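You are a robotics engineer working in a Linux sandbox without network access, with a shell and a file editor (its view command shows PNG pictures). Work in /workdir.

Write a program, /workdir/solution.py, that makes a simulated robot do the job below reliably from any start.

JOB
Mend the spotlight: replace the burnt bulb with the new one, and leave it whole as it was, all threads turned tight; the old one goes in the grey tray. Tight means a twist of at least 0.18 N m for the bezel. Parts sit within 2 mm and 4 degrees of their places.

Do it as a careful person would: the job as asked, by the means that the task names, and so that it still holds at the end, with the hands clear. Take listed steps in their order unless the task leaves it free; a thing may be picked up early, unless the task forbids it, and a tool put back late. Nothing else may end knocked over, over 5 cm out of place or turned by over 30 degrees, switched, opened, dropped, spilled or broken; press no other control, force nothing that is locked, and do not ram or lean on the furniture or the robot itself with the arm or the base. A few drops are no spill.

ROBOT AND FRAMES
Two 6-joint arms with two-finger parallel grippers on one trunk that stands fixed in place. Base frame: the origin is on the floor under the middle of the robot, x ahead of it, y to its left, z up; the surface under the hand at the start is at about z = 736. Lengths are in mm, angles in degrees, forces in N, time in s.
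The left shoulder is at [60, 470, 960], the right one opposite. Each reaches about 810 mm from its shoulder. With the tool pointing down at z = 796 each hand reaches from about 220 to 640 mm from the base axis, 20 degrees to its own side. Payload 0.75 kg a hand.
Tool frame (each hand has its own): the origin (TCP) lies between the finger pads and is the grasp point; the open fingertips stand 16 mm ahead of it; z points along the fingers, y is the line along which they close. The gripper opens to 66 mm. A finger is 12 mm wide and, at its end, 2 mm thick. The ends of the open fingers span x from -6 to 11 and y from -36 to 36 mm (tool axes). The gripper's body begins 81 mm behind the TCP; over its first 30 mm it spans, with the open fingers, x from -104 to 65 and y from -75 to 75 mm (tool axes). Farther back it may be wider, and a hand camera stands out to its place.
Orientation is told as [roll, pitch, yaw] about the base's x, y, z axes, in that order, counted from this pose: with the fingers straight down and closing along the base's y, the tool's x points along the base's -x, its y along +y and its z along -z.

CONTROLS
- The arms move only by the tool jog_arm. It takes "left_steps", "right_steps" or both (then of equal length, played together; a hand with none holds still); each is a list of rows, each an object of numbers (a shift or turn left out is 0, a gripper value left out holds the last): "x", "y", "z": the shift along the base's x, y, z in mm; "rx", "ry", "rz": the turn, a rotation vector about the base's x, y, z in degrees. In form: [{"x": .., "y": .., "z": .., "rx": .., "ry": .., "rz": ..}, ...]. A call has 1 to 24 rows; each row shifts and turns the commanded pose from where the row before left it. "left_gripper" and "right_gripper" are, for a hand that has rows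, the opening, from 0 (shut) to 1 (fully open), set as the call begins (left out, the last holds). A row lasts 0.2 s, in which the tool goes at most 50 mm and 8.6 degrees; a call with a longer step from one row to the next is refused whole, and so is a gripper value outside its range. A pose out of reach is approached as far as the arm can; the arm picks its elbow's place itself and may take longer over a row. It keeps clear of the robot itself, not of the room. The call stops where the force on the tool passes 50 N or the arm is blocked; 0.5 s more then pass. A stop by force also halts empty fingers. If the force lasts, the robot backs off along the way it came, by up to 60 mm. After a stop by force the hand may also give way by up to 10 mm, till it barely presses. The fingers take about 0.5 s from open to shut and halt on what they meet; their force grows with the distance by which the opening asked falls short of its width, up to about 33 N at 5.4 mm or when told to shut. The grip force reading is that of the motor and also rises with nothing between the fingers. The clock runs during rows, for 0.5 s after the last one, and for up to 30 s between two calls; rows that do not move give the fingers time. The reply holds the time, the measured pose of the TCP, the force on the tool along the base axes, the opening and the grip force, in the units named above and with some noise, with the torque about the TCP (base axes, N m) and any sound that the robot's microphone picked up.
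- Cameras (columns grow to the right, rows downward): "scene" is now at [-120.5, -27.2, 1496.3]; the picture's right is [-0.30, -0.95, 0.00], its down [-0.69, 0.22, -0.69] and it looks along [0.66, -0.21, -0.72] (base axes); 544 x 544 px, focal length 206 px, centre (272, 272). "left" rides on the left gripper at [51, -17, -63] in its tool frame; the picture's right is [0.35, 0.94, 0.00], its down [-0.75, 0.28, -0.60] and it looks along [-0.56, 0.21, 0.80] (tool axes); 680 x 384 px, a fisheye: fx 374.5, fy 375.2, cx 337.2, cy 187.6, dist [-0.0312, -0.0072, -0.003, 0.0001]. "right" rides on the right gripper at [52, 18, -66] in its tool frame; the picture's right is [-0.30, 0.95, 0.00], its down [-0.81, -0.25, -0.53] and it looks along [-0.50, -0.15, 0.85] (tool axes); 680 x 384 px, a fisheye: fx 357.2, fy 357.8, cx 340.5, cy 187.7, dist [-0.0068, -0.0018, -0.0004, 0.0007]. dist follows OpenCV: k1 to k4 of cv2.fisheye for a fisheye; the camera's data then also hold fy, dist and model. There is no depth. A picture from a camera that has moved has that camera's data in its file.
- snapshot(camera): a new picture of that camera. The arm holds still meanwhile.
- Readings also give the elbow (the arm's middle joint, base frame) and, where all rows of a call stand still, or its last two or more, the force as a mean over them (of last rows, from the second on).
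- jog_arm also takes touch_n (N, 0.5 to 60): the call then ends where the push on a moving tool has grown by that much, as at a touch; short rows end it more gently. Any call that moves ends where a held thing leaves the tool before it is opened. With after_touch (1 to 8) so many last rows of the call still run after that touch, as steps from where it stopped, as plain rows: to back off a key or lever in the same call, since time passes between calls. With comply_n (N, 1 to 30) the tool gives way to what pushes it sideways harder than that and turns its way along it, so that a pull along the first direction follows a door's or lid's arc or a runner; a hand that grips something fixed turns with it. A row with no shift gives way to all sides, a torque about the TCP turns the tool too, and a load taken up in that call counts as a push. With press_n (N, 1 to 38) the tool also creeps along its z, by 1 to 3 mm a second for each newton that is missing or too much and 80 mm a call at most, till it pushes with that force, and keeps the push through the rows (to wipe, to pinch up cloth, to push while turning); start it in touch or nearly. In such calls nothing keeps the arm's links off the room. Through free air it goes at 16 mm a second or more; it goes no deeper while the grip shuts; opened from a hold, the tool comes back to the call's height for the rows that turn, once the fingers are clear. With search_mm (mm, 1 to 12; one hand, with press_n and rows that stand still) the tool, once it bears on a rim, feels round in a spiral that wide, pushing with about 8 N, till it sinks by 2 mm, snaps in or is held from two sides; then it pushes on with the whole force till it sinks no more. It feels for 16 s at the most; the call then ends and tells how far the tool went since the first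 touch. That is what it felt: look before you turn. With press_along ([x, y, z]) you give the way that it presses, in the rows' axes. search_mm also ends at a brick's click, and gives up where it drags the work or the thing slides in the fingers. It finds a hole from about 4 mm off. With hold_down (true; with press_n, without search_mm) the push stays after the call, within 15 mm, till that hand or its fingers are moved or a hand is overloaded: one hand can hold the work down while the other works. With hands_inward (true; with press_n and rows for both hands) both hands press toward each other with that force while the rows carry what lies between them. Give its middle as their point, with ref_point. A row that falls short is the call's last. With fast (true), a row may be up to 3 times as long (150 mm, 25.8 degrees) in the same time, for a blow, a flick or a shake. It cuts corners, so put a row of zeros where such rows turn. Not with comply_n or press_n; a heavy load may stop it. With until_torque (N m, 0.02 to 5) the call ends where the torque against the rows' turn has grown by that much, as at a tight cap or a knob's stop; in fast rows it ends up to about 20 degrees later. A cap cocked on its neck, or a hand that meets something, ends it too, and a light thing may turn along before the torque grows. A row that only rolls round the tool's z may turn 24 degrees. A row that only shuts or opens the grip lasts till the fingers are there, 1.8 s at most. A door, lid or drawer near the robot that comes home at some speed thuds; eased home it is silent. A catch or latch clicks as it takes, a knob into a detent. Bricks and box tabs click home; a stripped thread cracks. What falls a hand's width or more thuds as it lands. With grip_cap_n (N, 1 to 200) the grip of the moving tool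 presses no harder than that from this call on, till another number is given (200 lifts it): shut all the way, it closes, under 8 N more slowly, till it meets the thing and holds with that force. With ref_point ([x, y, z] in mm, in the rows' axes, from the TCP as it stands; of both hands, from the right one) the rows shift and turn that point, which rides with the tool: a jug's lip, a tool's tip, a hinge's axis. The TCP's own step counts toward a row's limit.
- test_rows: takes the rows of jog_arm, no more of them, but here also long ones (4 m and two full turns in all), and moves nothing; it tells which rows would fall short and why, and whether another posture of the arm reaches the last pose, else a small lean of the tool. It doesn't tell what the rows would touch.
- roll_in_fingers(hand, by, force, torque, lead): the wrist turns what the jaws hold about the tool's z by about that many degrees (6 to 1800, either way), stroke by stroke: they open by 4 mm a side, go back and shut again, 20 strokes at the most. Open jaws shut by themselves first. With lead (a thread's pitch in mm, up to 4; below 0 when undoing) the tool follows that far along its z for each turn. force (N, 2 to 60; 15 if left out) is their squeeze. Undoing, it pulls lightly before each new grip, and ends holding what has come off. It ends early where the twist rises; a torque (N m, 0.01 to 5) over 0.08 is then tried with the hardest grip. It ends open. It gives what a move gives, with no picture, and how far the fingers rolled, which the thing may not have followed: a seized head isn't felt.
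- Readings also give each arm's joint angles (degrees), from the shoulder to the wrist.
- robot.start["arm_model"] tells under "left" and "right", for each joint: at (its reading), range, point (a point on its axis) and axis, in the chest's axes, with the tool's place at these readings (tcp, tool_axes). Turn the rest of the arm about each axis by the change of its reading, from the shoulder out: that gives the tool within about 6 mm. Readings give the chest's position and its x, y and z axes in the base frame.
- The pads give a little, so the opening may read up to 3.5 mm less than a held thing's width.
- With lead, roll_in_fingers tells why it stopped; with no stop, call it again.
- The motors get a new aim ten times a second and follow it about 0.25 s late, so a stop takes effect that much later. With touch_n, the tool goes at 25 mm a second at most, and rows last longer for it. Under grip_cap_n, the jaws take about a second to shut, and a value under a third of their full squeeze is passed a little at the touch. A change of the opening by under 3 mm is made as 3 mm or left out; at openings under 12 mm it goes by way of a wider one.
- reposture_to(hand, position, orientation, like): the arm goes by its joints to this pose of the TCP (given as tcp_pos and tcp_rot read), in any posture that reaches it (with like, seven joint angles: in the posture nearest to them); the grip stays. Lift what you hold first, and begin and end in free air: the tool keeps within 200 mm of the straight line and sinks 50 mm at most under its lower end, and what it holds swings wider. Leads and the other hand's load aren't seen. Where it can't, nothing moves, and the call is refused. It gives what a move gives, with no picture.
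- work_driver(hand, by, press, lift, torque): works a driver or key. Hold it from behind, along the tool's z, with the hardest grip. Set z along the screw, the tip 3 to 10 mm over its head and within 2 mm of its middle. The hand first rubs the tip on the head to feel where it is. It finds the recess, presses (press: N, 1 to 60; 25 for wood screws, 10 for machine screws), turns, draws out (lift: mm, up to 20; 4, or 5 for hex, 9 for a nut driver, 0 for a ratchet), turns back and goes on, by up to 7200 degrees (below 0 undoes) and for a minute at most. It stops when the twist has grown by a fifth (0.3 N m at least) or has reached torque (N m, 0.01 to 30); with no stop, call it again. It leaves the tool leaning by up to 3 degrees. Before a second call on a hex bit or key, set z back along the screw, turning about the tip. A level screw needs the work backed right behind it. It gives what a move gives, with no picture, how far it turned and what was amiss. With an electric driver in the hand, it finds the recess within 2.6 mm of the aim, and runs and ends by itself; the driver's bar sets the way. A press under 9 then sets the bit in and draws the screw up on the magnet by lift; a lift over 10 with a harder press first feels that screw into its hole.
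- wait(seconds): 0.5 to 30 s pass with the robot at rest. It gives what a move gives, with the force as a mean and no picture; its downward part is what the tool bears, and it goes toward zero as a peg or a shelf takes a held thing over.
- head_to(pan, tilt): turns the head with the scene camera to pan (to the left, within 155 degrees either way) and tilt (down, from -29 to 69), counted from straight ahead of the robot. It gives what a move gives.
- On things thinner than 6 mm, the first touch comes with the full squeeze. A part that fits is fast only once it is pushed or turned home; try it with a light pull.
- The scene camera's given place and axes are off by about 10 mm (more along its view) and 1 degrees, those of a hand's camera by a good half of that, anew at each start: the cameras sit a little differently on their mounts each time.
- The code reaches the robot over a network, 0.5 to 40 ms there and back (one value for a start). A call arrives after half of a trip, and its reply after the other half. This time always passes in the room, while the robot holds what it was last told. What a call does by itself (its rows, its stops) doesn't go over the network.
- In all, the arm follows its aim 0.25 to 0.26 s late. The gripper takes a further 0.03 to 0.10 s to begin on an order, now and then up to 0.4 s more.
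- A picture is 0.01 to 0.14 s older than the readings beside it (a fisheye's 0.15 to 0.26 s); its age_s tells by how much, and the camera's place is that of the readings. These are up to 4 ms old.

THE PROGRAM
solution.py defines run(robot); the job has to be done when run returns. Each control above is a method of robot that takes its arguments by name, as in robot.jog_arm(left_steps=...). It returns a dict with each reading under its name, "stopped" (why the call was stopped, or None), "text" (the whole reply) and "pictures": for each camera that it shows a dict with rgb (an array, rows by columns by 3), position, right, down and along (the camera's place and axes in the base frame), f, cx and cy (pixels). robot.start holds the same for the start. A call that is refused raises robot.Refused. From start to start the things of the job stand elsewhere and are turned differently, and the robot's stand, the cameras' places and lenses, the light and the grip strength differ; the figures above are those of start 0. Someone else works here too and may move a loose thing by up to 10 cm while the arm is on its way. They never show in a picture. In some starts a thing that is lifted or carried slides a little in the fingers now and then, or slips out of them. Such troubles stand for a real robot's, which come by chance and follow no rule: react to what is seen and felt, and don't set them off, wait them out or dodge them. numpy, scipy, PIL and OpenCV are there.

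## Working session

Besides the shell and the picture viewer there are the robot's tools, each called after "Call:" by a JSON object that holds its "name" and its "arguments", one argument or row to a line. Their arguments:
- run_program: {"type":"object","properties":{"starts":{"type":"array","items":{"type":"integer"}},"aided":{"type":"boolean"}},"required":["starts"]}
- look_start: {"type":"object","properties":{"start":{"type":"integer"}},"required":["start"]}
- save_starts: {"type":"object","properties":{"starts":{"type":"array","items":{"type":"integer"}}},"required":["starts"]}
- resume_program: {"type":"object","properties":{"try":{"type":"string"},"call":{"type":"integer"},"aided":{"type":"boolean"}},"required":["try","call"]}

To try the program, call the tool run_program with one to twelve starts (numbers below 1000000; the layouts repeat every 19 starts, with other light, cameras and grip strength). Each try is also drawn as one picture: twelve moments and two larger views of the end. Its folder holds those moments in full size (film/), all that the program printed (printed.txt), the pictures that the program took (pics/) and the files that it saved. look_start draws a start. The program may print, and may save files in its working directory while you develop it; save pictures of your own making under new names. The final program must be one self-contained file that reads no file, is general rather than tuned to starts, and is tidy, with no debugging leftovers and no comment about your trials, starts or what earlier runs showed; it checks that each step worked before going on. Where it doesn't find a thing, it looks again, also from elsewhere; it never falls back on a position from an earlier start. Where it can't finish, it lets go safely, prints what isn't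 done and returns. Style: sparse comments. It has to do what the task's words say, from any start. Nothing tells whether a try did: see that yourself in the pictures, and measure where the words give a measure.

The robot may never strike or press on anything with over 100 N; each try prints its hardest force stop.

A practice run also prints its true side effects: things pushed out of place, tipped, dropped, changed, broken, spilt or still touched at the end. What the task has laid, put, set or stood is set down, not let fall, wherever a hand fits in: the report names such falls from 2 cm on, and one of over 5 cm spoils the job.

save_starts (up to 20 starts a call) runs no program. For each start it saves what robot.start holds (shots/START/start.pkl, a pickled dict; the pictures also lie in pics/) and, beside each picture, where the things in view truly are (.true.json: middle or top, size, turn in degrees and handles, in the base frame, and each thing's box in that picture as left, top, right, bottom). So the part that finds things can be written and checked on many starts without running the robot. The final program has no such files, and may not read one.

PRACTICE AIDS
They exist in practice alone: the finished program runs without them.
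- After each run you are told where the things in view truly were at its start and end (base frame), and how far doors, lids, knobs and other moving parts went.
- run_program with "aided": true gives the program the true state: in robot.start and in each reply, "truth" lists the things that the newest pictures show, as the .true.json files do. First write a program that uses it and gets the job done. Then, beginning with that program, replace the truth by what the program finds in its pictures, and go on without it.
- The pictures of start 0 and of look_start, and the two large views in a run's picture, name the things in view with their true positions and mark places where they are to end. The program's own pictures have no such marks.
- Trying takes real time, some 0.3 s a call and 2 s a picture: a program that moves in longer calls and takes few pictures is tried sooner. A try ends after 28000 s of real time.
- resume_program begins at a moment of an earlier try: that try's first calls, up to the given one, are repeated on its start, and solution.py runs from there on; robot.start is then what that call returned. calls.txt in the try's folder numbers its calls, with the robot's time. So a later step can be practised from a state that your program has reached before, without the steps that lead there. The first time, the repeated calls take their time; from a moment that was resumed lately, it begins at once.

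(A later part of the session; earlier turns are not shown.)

Call:
{"name": "run_program", "arguments": {
  "starts": [310,311,312,313,314,315,316,317,318,319]
}}

```text
start 310: the program ran to its end; ended at 1229 s after 801 calls; force stops 0; side effects: none; picture: runs/041_start310/film.png
truly, at the start (base frame, mm): new bulb middle [394.0, 144.0, 754.0], turned -43.0 degrees; reflector middle [447.0, 14.0, 816.0], turned -79.0 degrees; bezel middle [447.0, 14.0, 815.0], turned 150.0 degrees; grey tray top [415.0, -114.0, 745.0], turned -92.0 degrees; red plug middle [313.0, 254.0, 749.0], turned -79.0 degrees; black plug middle [273.0, 252.0, 749.0], turned -79.0 degrees; white plug middle [350.0, 274.0, 749.0], turned -79.0 degrees; yellow plug middle [388.0, 288.0, 749.0], turned -79.0 degrees; scrap tray middle [415.0, -114.0, 754.0], turned -92.0 degrees; lamp body middle [447.0, 14.0, 770.0], turned -79.0 degrees; blue plug middle [429.0, 284.0, 749.0], turned -79.0 degrees; terminal block middle [366.0, -311.0, 759.0], turned -79.0 degrees; terminal block middle [360.0, -355.0, 759.0], turned -73.0 degrees; lamp leaflet middle [643.0, 64.0, 874.0], turned -80.0 degrees; terminal block middle [504.0, -289.0, 759.0], turned -48.0 degrees
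truly, at the end (base frame, mm): reflector middle [447.0, 14.0, 816.0], turned -82.0 degrees; lens middle [448.0, 14.0, 835.0], turned -82.0 degrees; bezel middle [447.0, 14.0, 813.0], turned -104.0 degrees; burnt bulb middle [416.0, -111.0, 758.0], turned -87.0 degrees; grey tray top [415.0, -114.0, 745.0], turned -92.0 degrees; terminal block middle [360.0, -355.0, 759.0], turned -73.0 degrees; terminal block middle [384.0, -403.0, 759.0], turned -79.0 degrees; terminal block middle [366.0, -311.0, 759.0], turned -79.0 degrees; white plug middle [350.0, 274.0, 749.0], turned -79.0 degrees; terminal block middle [391.0, -469.0, 759.0], turned -76.0 degrees; red plug middle [313.0, 254.0, 749.0], turned -79.0 degrees; black plug middle [273.0, 252.0, 749.0], turned -79.0 degrees; yellow plug middle [388.0, 288.0, 749.0], turned -79.0 degrees; terminal block middle [444.0, -390.0, 759.0], turned -88.0 degrees; blue plug middle [429.0, 284.0, 749.0], turned -79.0 degrees; terminal block middle [459.0, -459.0, 759.0], turned -37.0 degrees
The spotlight is mended.

start 311: the program ran to its end; ended at 1233 s after 780 calls; force stops 0; side effects: none; picture: runs/041_start311/film.png
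truly, at the start (base frame, mm): new bulb middle [381.0, 63.0, 752.0], turned 32.0 degrees; reflector middle [487.0, 110.0, 814.0], turned -77.0 degrees; lens middle [487.0, 110.0, 834.0], turned -77.0 degrees; bezel middle [487.0, 110.0, 812.0], turned -77.0 degrees; grey tray top [476.0, -32.0, 744.0], turned -85.0 degrees; red plug middle [344.0, 345.0, 747.0], turned -77.0 degrees; white plug middle [381.0, 366.0, 747.0], turned -77.0 degrees; black plug middle [304.0, 341.0, 747.0], turned -77.0 degrees; yellow plug middle [418.0, 382.0, 747.0], turned -77.0 degrees; blue plug middle [460.0, 379.0, 747.0], turned -77.0 degrees; lamp body middle [487.0, 110.0, 768.0], turned -77.0 degrees; terminal block middle [404.0, -186.0, 757.0], turned -121.0 degrees; lamp leaflet middle [679.0, 178.0, 868.0], turned -76.0 degrees; scrap tray middle [476.0, -32.0, 752.0], turned -85.0 degrees; terminal block middle [486.0, -163.0, 757.0], turned -97.0 degrees; terminal block middle [443.0, -260.0, 757.0], turned -59.0 degrees
truly, at the end (base frame, mm): reflector middle [487.0, 110.0, 814.0], turned -74.0 degrees; lens middle [487.0, 110.0, 834.0], turned -74.0 degrees; bezel middle [487.0, 110.0, 812.0], turned 10.0 degrees; burnt bulb middle [476.0, -30.0, 757.0], turned -117.0 degrees; grey tray top [478.0, -34.0, 744.0], turned -85.0 degrees; terminal block middle [391.0, -374.0, 757.0], turned -41.0 degrees; black plug middle [304.0, 341.0, 747.0], turned -77.0 degrees; red plug middle [344.0, 345.0, 747.0], turned -77.0 degrees; white plug middle [381.0, 366.0, 747.0], turned -77.0 degrees; yellow plug middle [418.0, 382.0, 747.0], turned -77.0 degrees; terminal block middle [459.0, -311.0, 757.0], turned -25.0 degrees; blue plug middle [460.0, 379.0, 747.0],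 turned -77.0 degrees; terminal block middle [443.0, -260.0, 757.0], turned -59.0 degrees; terminal block middle [404.0, -186.0, 757.0], turned -121.0 degrees; terminal block middle [534.0, -293.0, 757.0], turned -74.0 degrees; terminal block middle [522.0, -241.0, 757.0], turned -102.0 degrees
The spotlight is mended.

start 312: the program ran to its end; ended at 1229 s after 783 calls; force stops 0; side effects: none; picture: runs/041_start312/film.png
truly, at the start (base frame, mm): new bulb middle [539.0, 157.0, 750.0], turned -142.0 degrees; reflector middle [471.0, 45.0, 809.0], turned -91.0 degrees; lens middle [471.0, 45.0, 828.0], turned -91.0 degrees; bezel middle [471.0, 45.0, 809.0], turned -66.0 degrees; grey tray top [381.0, -10.0, 742.0], turned -92.0 degrees; terminal block middle [355.0, -220.0, 755.0], turned -120.0 degrees; scrap tray middle [381.0, -10.0, 751.0], turned -92.0 degrees; black plug middle [351.0, 313.0, 745.0], turned -91.0 degrees; red plug middle [391.0, 307.0, 745.0], turned -91.0 degrees; white plug middle [431.0, 319.0, 745.0], turned -91.0 degrees; terminal block middle [464.0, -232.0, 755.0], turned -133.0 degrees; yellow plug middle [471.0, 325.0, 745.0], turned -91.0 degrees; lamp body middle [471.0, 45.0, 765.0], turned -91.0 degrees; blue plug middle [511.0, 312.0, 745.0], turned -91.0 degrees; terminal block middle [339.0, -312.0, 755.0], turned -103.0 degrees; terminal block middle [458.0, -285.0, 755.0], turned -76.0 degrees
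truly, at the end (base frame, mm): reflector middle [472.0, 45.0, 809.0], turned -76.0 degrees; lens middle [471.0, 44.0, 828.0], turned -76.0 degrees; bezel middle [472.0, 45.0, 807.0], turned -151.0 degrees; burnt bulb middle [383.0, -11.0, 754.0], turned -87.0 degrees; grey tray top [383.0, -13.0, 742.0], turned -92.0 degrees; terminal block middle [269.0, -340.0, 755.0], turned -100.0 degrees; terminal block middle [338.0, -409.0, 755.0], turned -61.0 degrees; terminal block middle [339.0, -312.0, 755.0], turned -103.0 degrees; black plug middle [351.0, 313.0, 745.0], turned -91.0 degrees; terminal block middle [414.0, -373.0, 755.0], turned -79.0 degrees; terminal block middle [410.0, -415.0, 755.0], turned -81.0 degrees; red plug middle [391.0, 307.0, 745.0], turned -91.0 degrees; terminal block middle [456.0, -331.0, 755.0], turned -94.0 degrees; white plug middle [431.0, 319.0, 745.0], turned -91.0 degrees; terminal block middle [355.0, -220.0, 755.0], turned -120.0 degrees; terminal block middle [458.0, -285.0, 755.0], turned -76.0 degrees
The spotlight is mended.

start 313: the program ran to its end; ended at 1046 s after 663 calls; force stops 0; side effects: none; picture: runs/041_start313/film.png
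truly, at the start (base frame, mm): new bulb middle [568.0, 10.0, 754.0], turned -129.0 degrees; reflector middle [470.0, -120.0, 810.0], turned -99.0 degrees; lens middle [470.0, -120.0, 828.0], turned -99.0 degrees; bezel middle [470.0, -120.0, 808.0], turned -99.0 degrees; grey tray top [352.0, -234.0, 747.0], turned -97.0 degrees; black plug middle [386.0, 163.0, 750.0], turned -99.0 degrees; red plug middle [425.0, 152.0, 750.0], turned -99.0 degrees; scrap tray middle [352.0, -234.0, 756.0], turned -97.0 degrees; white plug middle [466.0, 157.0, 750.0], turned -99.0 degrees; terminal block middle [307.0, -393.0, 760.0], turned -51.0 degrees; terminal block middle [376.0, -386.0, 760.0], turned -47.0 degrees; lamp body middle [470.0, -120.0, 769.0], turned -99.0 degrees; yellow plug middle [507.0, 158.0, 750.0], turned -99.0 degrees; terminal block middle [325.0, -449.0, 760.0], turned -101.0 degrees; terminal block middle [234.0, -432.0, 760.0], turned -131.0 degrees; blue plug middle [545.0, 140.0, 750.0], turned -99.0 degrees
truly, at the end (base frame, mm): new bulb middle [470.0, -120.0, 792.0], turned -162.0 degrees; reflector middle [471.0, -120.0, 810.0], turned -98.0 degrees; lens middle [471.0, -119.0, 828.0], turned -98.0 degrees; bezel middle [470.0, -120.0, 808.0], turned -8.0 degrees; burnt bulb middle [354.0, -231.0, 759.0], turned -102.0 degrees; grey tray top [352.0, -233.0, 747.0], turned -97.0 degrees; terminal block middle [307.0, -393.0, 760.0], turned -51.0 degrees; terminal block middle [376.0, -386.0, 760.0], turned -47.0 degrees; terminal block middle [325.0, -449.0, 760.0], turned -101.0 degrees; terminal block middle [234.0, -432.0, 760.0], turned -131.0 degrees; terminal block middle [342.0, -499.0, 760.0], turned -99.0 degrees; terminal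 block middle [213.0, -485.0, 760.0], turned -130.0 degrees; scrap tray middle [352.0, -233.0, 756.0], turned -97.0 degrees; terminal block middle [296.0, -544.0, 760.0], turned -91.0 degrees; terminal block middle [228.0, -554.0, 760.0], turned -95.0 degrees; terminal block middle [452.0, -511.0, 760.0], turned -49.0 degrees
The spotlight is mended.

start 314: the program ran to its end; ended at 1317 s after 845 calls; force stops 0; side effects: none; picture: runs/041_start314/film.png
truly, at the start (base frame, mm): new bulb middle [447.0, 103.0, 751.0], turned -137.0 degrees; reflector middle [517.0, 84.0, 806.0], turned -89.0 degrees; lens middle [517.0, 84.0, 824.0], turned -89.0 degrees; bezel middle [517.0, 84.0, 804.0], turned -89.0 degrees; grey tray top [418.0, -22.0, 744.0], turned -108.0 degrees; black plug middle [385.0, 348.0, 747.0], turned -89.0 degrees; red plug middle [425.0, 343.0, 747.0], turned -89.0 degrees; white plug middle [465.0, 356.0, 747.0], turned -89.0 degrees; lamp body middle [517.0, 84.0, 766.0], turned -89.0 degrees; yellow plug middle [505.0, 364.0, 747.0], turned -89.0 degrees; terminal block middle [418.0, -187.0, 758.0], turned -75.0 degrees; terminal block middle [358.0, -255.0, 758.0], turned -101.0 degrees; scrap tray middle [418.0, -22.0, 752.0], turned -108.0 degrees; blue plug middle [545.0, 353.0, 747.0], turned -89.0 degrees; terminal block middle [486.0, -210.0, 758.0], turned -85.0 degrees; lamp leaflet middle [709.0, 102.0, 867.0], turned -87.0 degrees
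truly, at the end (base frame, mm): reflector middle [517.0, 84.0, 806.0], turned -89.0 degrees; lens middle [518.0, 84.0, 824.0], turned -89.0 degrees; bezel middle [517.0, 84.0, 804.0], turned -106.0 degrees; burnt bulb middle [419.0, -25.0, 755.0], turned -103.0 degrees; grey tray top [418.0, -22.0, 744.0], turned -108.0 degrees; terminal block middle [385.0, -404.0, 758.0], turned -76.0 degrees; terminal block middle [390.0, -344.0, 758.0], turned -71.0 degrees; black plug middle [385.0, 348.0, 747.0], turned -89.0 degrees; terminal block middle [358.0, -255.0, 758.0], turned -101.0 degrees; red plug middle [425.0, 343.0, 747.0], turned -89.0 degrees; terminal block middle [448.0, -304.0, 758.0], turned -95.0 degrees; white plug middle [465.0, 356.0, 747.0], turned -89.0 degrees; terminal block middle [510.0, -396.0, 758.0], turned -115.0 degrees; terminal base middle [414.0, -568.0, 790.0], turned -89.0 degrees; yellow plug middle [505.0, 364.0, 747.0], turned -89.0 degrees; terminal block middle [418.0, -187.0, 758.0], turned -75.0 degrees
The spotlight is mended.

start 315: the program ran to its end; ended at 1191 s after 758 calls; force stops 0; side effects: none; picture: runs/041_start315/film.png
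truly, at the start (base frame, mm): new bulb middle [488.0, 61.0, 758.0], turned 27.0 degrees; reflector middle [499.0, -94.0, 813.0], turned -96.0 degrees; lens middle [499.0, -94.0, 831.0], turned -96.0 degrees; bezel middle [499.0, -94.0, 812.0], turned 101.0 degrees; grey tray top [406.0, -217.0, 750.0], turned -117.0 degrees; scrap tray middle [406.0, -217.0, 758.0], turned -117.0 degrees; black plug middle [402.0, 184.0, 753.0], turned -96.0 degrees; terminal block middle [336.0, -337.0, 765.0], turned -59.0 degrees; red plug middle [441.0, 175.0, 753.0], turned -96.0 degrees; terminal block middle [455.0, -379.0, 765.0], turned -94.0 degrees; white plug middle [482.0, 183.0, 753.0], turned -96.0 degrees; terminal block middle [397.0, -407.0, 765.0], turned -116.0 degrees; lamp body middle [499.0, -94.0, 772.0], turned -96.0 degrees; yellow plug middle [523.0, 185.0, 753.0], turned -96.0 degrees; terminal block middle [288.0, -416.0, 765.0], turned -118.0 degrees; blue plug middle [561.0, 169.0, 753.0], turned -96.0 degrees
truly, at the end (base frame, mm): new bulb middle [499.0, -93.0, 795.0], turned -7.0 degrees; reflector middle [499.0, -94.0, 813.0], turned -98.0 degrees; lens middle [499.0, -94.0, 831.0], turned -99.0 degrees; bezel middle [499.0, -94.0, 811.0], turned -154.0 degrees; burnt bulb middle [408.0, -216.0, 762.0], turned -72.0 degrees; grey tray top [406.0, -217.0, 750.0], turned -117.0 degrees; terminal block middle [288.0, -416.0, 765.0], turned -118.0 degrees; terminal block middle [336.0, -337.0, 765.0], turned -59.0 degrees; terminal block middle [397.0, -407.0, 765.0], turned -116.0 degrees; terminal block middle [318.0, -492.0, 765.0], turned -127.0 degrees; terminal block middle [255.0, -522.0, 765.0], turned -98.0 degrees; terminal block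 middle [410.0, -485.0, 765.0], turned -84.0 degrees; terminal block middle [455.0, -379.0, 765.0], turned -94.0 degrees; scrap tray middle [406.0, -217.0, 758.0], turned -117.0 degrees; terminal block middle [409.0, -558.0, 765.0], turned -89.0 degrees; terminal block middle [516.0, -450.0, 765.0], turned -100.0 degrees
The spotlight is mended.

start 316: the program ran to its end; ended at 1158 s after 762 calls; force stops 0; side effects: none; picture: runs/041_start316/film.png
truly, at the start (base frame, mm): new bulb middle [556.0, -114.0, 744.0], turned 166.0 degrees; reflector middle [474.0, -40.0, 802.0], turned -90.0 degrees; lens middle [474.0, -40.0, 820.0], turned -90.0 degrees; bezel middle [474.0, -41.0, 800.0], turned -90.0 degrees; grey tray top [380.0, -152.0, 736.0], turned -95.0 degrees; black plug middle [346.0, 225.0, 739.0], turned -90.0 degrees; red plug middle [386.0, 220.0, 739.0], turned -90.0 degrees; terminal block middle [313.0, -319.0, 749.0], turned -124.0 degrees; white plug middle [426.0, 232.0, 739.0], turned -90.0 degrees; scrap tray middle [380.0, -152.0, 745.0], turned -95.0 degrees; terminal block middle [435.0, -322.0, 749.0], turned -78.0 degrees; yellow plug middle [466.0, 239.0, 739.0], turned -90.0 degrees; lamp body middle [474.0, -41.0, 759.0], turned -90.0 degrees; blue plug middle [506.0, 228.0, 739.0], turned -90.0 degrees; terminal block middle [445.0, -391.0, 749.0], turned -97.0 degrees; terminal block middle [377.0, -421.0, 749.0], turned -87.0 degrees
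truly, at the end (base frame, mm): reflector middle [474.0, -39.0, 802.0], turned -91.0 degrees; lens middle [474.0, -39.0, 820.0], turned -91.0 degrees; bezel middle [474.0, -40.0, 800.0], turned -72.0 degrees; burnt bulb middle [379.0, -151.0, 748.0], turned -106.0 degrees; grey tray top [380.0, -152.0, 736.0], turned -95.0 degrees; terminal block middle [298.0, -439.0, 749.0], turned -89.0 degrees; terminal block middle [313.0, -319.0, 749.0], turned -124.0 degrees; terminal block middle [377.0, -421.0, 749.0], turned -87.0 degrees; terminal block middle [277.0, -487.0, 749.0], turned -55.0 degrees; terminal block middle [352.0, -485.0, 749.0], turned -100.0 degrees; terminal block middle [445.0, -391.0, 749.0], turned -97.0 degrees; terminal block middle [435.0, -322.0, 749.0], turned -78.0 degrees; terminal block middle [399.0, -525.0, 749.0], turned -46.0 degrees; black plug middle [346.0, 225.0, 739.0], turned -90.0 degrees; red plug middle [386.0, 220.0, 739.0], turned -90.0 degrees; white plug middle [426.0, 232.0, 739.0], turned -90.0 degrees
The spotlight is mended.

start 317: the program ran to its end; ended at 1311 s after 837 calls; force stops 0; side effects: none; picture: runs/041_start317/film.png
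truly, at the start (base frame, mm): new bulb middle [492.0, 75.0, 743.0], turned 101.0 degrees; bezel middle [478.0, -47.0, 797.0], turned -81.0 degrees; grey tray top [461.0, -172.0, 736.0], turned -64.0 degrees; scrap tray middle [461.0, -172.0, 745.0], turned -64.0 degrees; lamp body middle [478.0, -47.0, 758.0], turned -81.0 degrees; black plug middle [311.0, 196.0, 739.0], turned -81.0 degrees; red plug middle [351.0, 197.0, 739.0], turned -81.0 degrees; white plug middle [388.0, 215.0, 739.0], turned -81.0 degrees; terminal block middle [388.0, -369.0, 748.0], turned -81.0 degrees; terminal block middle [489.0, -343.0, 748.0], turned -119.0 degrees; yellow plug middle [427.0, 229.0, 739.0], turned -81.0 degrees; blue plug middle [468.0, 223.0, 739.0], turned -81.0 degrees; terminal block middle [395.0, -416.0, 748.0], turned -81.0 degrees; terminal block middle [462.0, -406.0, 748.0], turned -87.0 degrees; lamp leaflet middle [683.0, 3.0, 863.0], turned -84.0 degrees
truly, at the end (base frame, mm): new bulb middle [478.0, -47.0, 781.0], turned 91.0 degrees; reflector middle [478.0, -47.0, 799.0], turned -91.0 degrees; lens middle [478.0, -47.0, 817.0], turned -90.0 degrees; bezel middle [478.0, -47.0, 797.0], turned -53.0 degrees; burnt bulb middle [463.0, -170.0, 748.0], turned -89.0 degrees; grey tray top [463.0, -171.0, 736.0], turned -64.0 degrees; terminal block middle [388.0, -369.0, 748.0], turned -81.0 degrees; terminal block middle [395.0, -416.0, 748.0], turned -81.0 degrees; terminal block middle [430.0, -472.0, 748.0], turned -86.0 degrees; terminal block middle [462.0, -406.0, 748.0], turned -87.0 degrees; terminal block middle [489.0, -343.0, 748.0], turned -119.0 degrees; black plug middle [311.0, 196.0, 739.0], turned -81.0 degrees; terminal block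 middle [397.0, -557.0, 748.0], turned -53.0 degrees; white plug middle [388.0, 215.0, 739.0], turned -81.0 degrees; red plug middle [351.0, 197.0, 739.0], turned -81.0 degrees; terminal block middle [509.0, -437.0, 748.0], turned -62.0 degrees
The spotlight is mended.

start 318: the program ran to its end; ended at 1138 s after 718 calls; force stops 0; side effects: none; picture: runs/041_start318/film.png
truly, at the start (base frame, mm): new bulb middle [486.0, 194.0, 746.0], turned 11.0 degrees; reflector middle [446.0, 73.0, 809.0], turned -92.0 degrees; lens middle [446.0, 73.0, 829.0], turned -92.0 degrees; bezel middle [446.0, 73.0, 807.0], turned -92.0 degrees; grey tray top [345.0, 186.0, 736.0], turned 177.0 degrees; lamp body middle [446.0, 73.0, 762.0], turned -92.0 degrees; terminal block middle [308.0, -183.0, 749.0], turned -110.0 degrees; terminal block middle [395.0, -206.0, 749.0], turned -74.0 degrees; terminal block middle [304.0, -239.0, 749.0], turned -59.0 degrees; scrap tray middle [345.0, 186.0, 745.0], turned 177.0 degrees; lamp leaflet middle [629.0, 78.0, 861.0], turned -92.0 degrees; terminal block middle [395.0, -273.0, 749.0], turned -62.0 degrees; red plug middle [368.0, 337.0, 740.0], turned -92.0 degrees; black plug middle [328.0, 343.0, 740.0], turned -92.0 degrees; white plug middle [409.0, 348.0, 740.0], turned -92.0 degrees; yellow plug middle [449.0, 353.0, 740.0], turned -92.0 degrees
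truly, at the end (base frame, mm): reflector middle [445.0, 74.0, 809.0], turned -109.0 degrees; lens middle [445.0, 74.0, 829.0], turned -84.0 degrees; bezel middle [446.0, 73.0, 807.0], turned 26.0 degrees; burnt bulb middle [349.0, 183.0, 750.0], turned -92.0 degrees; grey tray top [345.0, 186.0, 736.0], turned 177.0 degrees; terminal block middle [261.0, -363.0, 749.0], turned -118.0 degrees; terminal block middle [291.0, -320.0, 749.0], turned -92.0 degrees; terminal block middle [356.0, -325.0, 749.0], turned -82.0 degrees; black plug middle [328.0, 343.0, 740.0], turned -92.0 degrees; terminal block middle [386.0, -387.0, 749.0], turned -71.0 degrees; red plug middle [368.0, 337.0, 740.0], turned -92.0 degrees; terminal block middle [304.0, -239.0, 749.0], turned -59.0 degrees; white plug middle [409.0, 348.0, 740.0], turned -92.0 degrees; terminal block middle [395.0, -273.0, 749.0], turned -62.0 degrees; terminal block middle [454.0, -420.0, 749.0], turned -97.0 degrees; yellow plug middle [449.0, 353.0, 740.0], turned -92.0 degrees
Trying again: the left arm stopped: stopped in row 7 (left hand): the held thing left the tool; the commanded pose is now the measured one
The spotlight is mended.

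start 319: the program ran to its end; ended at 1151 s after 736 calls; force stops 0; side effects: none; picture: runs/041_start319/film.png
truly, at the start (base frame, mm): new bulb middle [330.0, 134.0, 754.0], turned 134.0 degrees; reflector middle [462.0, 50.0, 812.0], turned -79.0 degrees; bezel middle [462.0, 50.0, 810.0], turned -79.0 degrees; grey tray top [442.0, -74.0, 745.0], turned -84.0 degrees; scrap tray middle [442.0, -74.0, 753.0], turned -84.0 degrees; lamp body middle [462.0, 50.0, 769.0], turned -79.0 degrees; terminal block middle [404.0, -254.0, 760.0], turned -80.0 degrees; terminal block middle [501.0, -263.0, 760.0], turned -113.0 degrees; terminal block middle [394.0, -321.0, 760.0], turned -79.0 degrees; terminal block middle [457.0, -302.0, 760.0], turned -74.0 degrees; black plug middle [285.0, 286.0, 749.0], turned -79.0 degrees; red plug middle [325.0, 289.0, 749.0], turned -79.0 degrees; terminal block middle [496.0, -347.0, 760.0], turned -63.0 degrees; white plug middle [362.0, 309.0, 749.0], turned -79.0 degrees; terminal block middle [429.0, -376.0, 760.0], turned -87.0 degrees; lamp leaflet middle [649.0, 111.0, 866.0], turned -74.0 degrees
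truly, at the end (base frame, mm): reflector middle [462.0, 50.0, 812.0], turned -83.0 degrees; lens middle [463.0, 49.0, 830.0], turned -83.0 degrees; bezel middle [462.0, 50.0, 810.0], turned -116.0 degrees; burnt bulb middle [442.0, -74.0, 757.0], turned -99.0 degrees; grey tray top [442.0, -73.0, 745.0], turned -84.0 degrees; black plug middle [285.0, 286.0, 749.0], turned -79.0 degrees; red plug middle [325.0, 289.0, 749.0], turned -79.0 degrees; white plug middle [362.0, 309.0, 749.0], turned -79.0 degrees; terminal block middle [383.0, -455.0, 760.0], turned -31.0 degrees; terminal block middle [394.0, -321.0, 760.0], turned -79.0 degrees; yellow plug middle [399.0, 323.0, 749.0], turned -79.0 degrees; terminal block middle [429.0, -376.0, 760.0], turned -87.0 degrees; blue plug middle [441.0, 320.0, 749.0], turned -79.0 degrees; terminal block middle [404.0, -254.0, 760.0], turned -80.0 degrees; terminal block middle [457.0, -302.0, 760.0], turned -74.0 degrees; terminal block middle [482.0, -425.0, 760.0], turned -91.0 degrees
The spotlight is mended.
```

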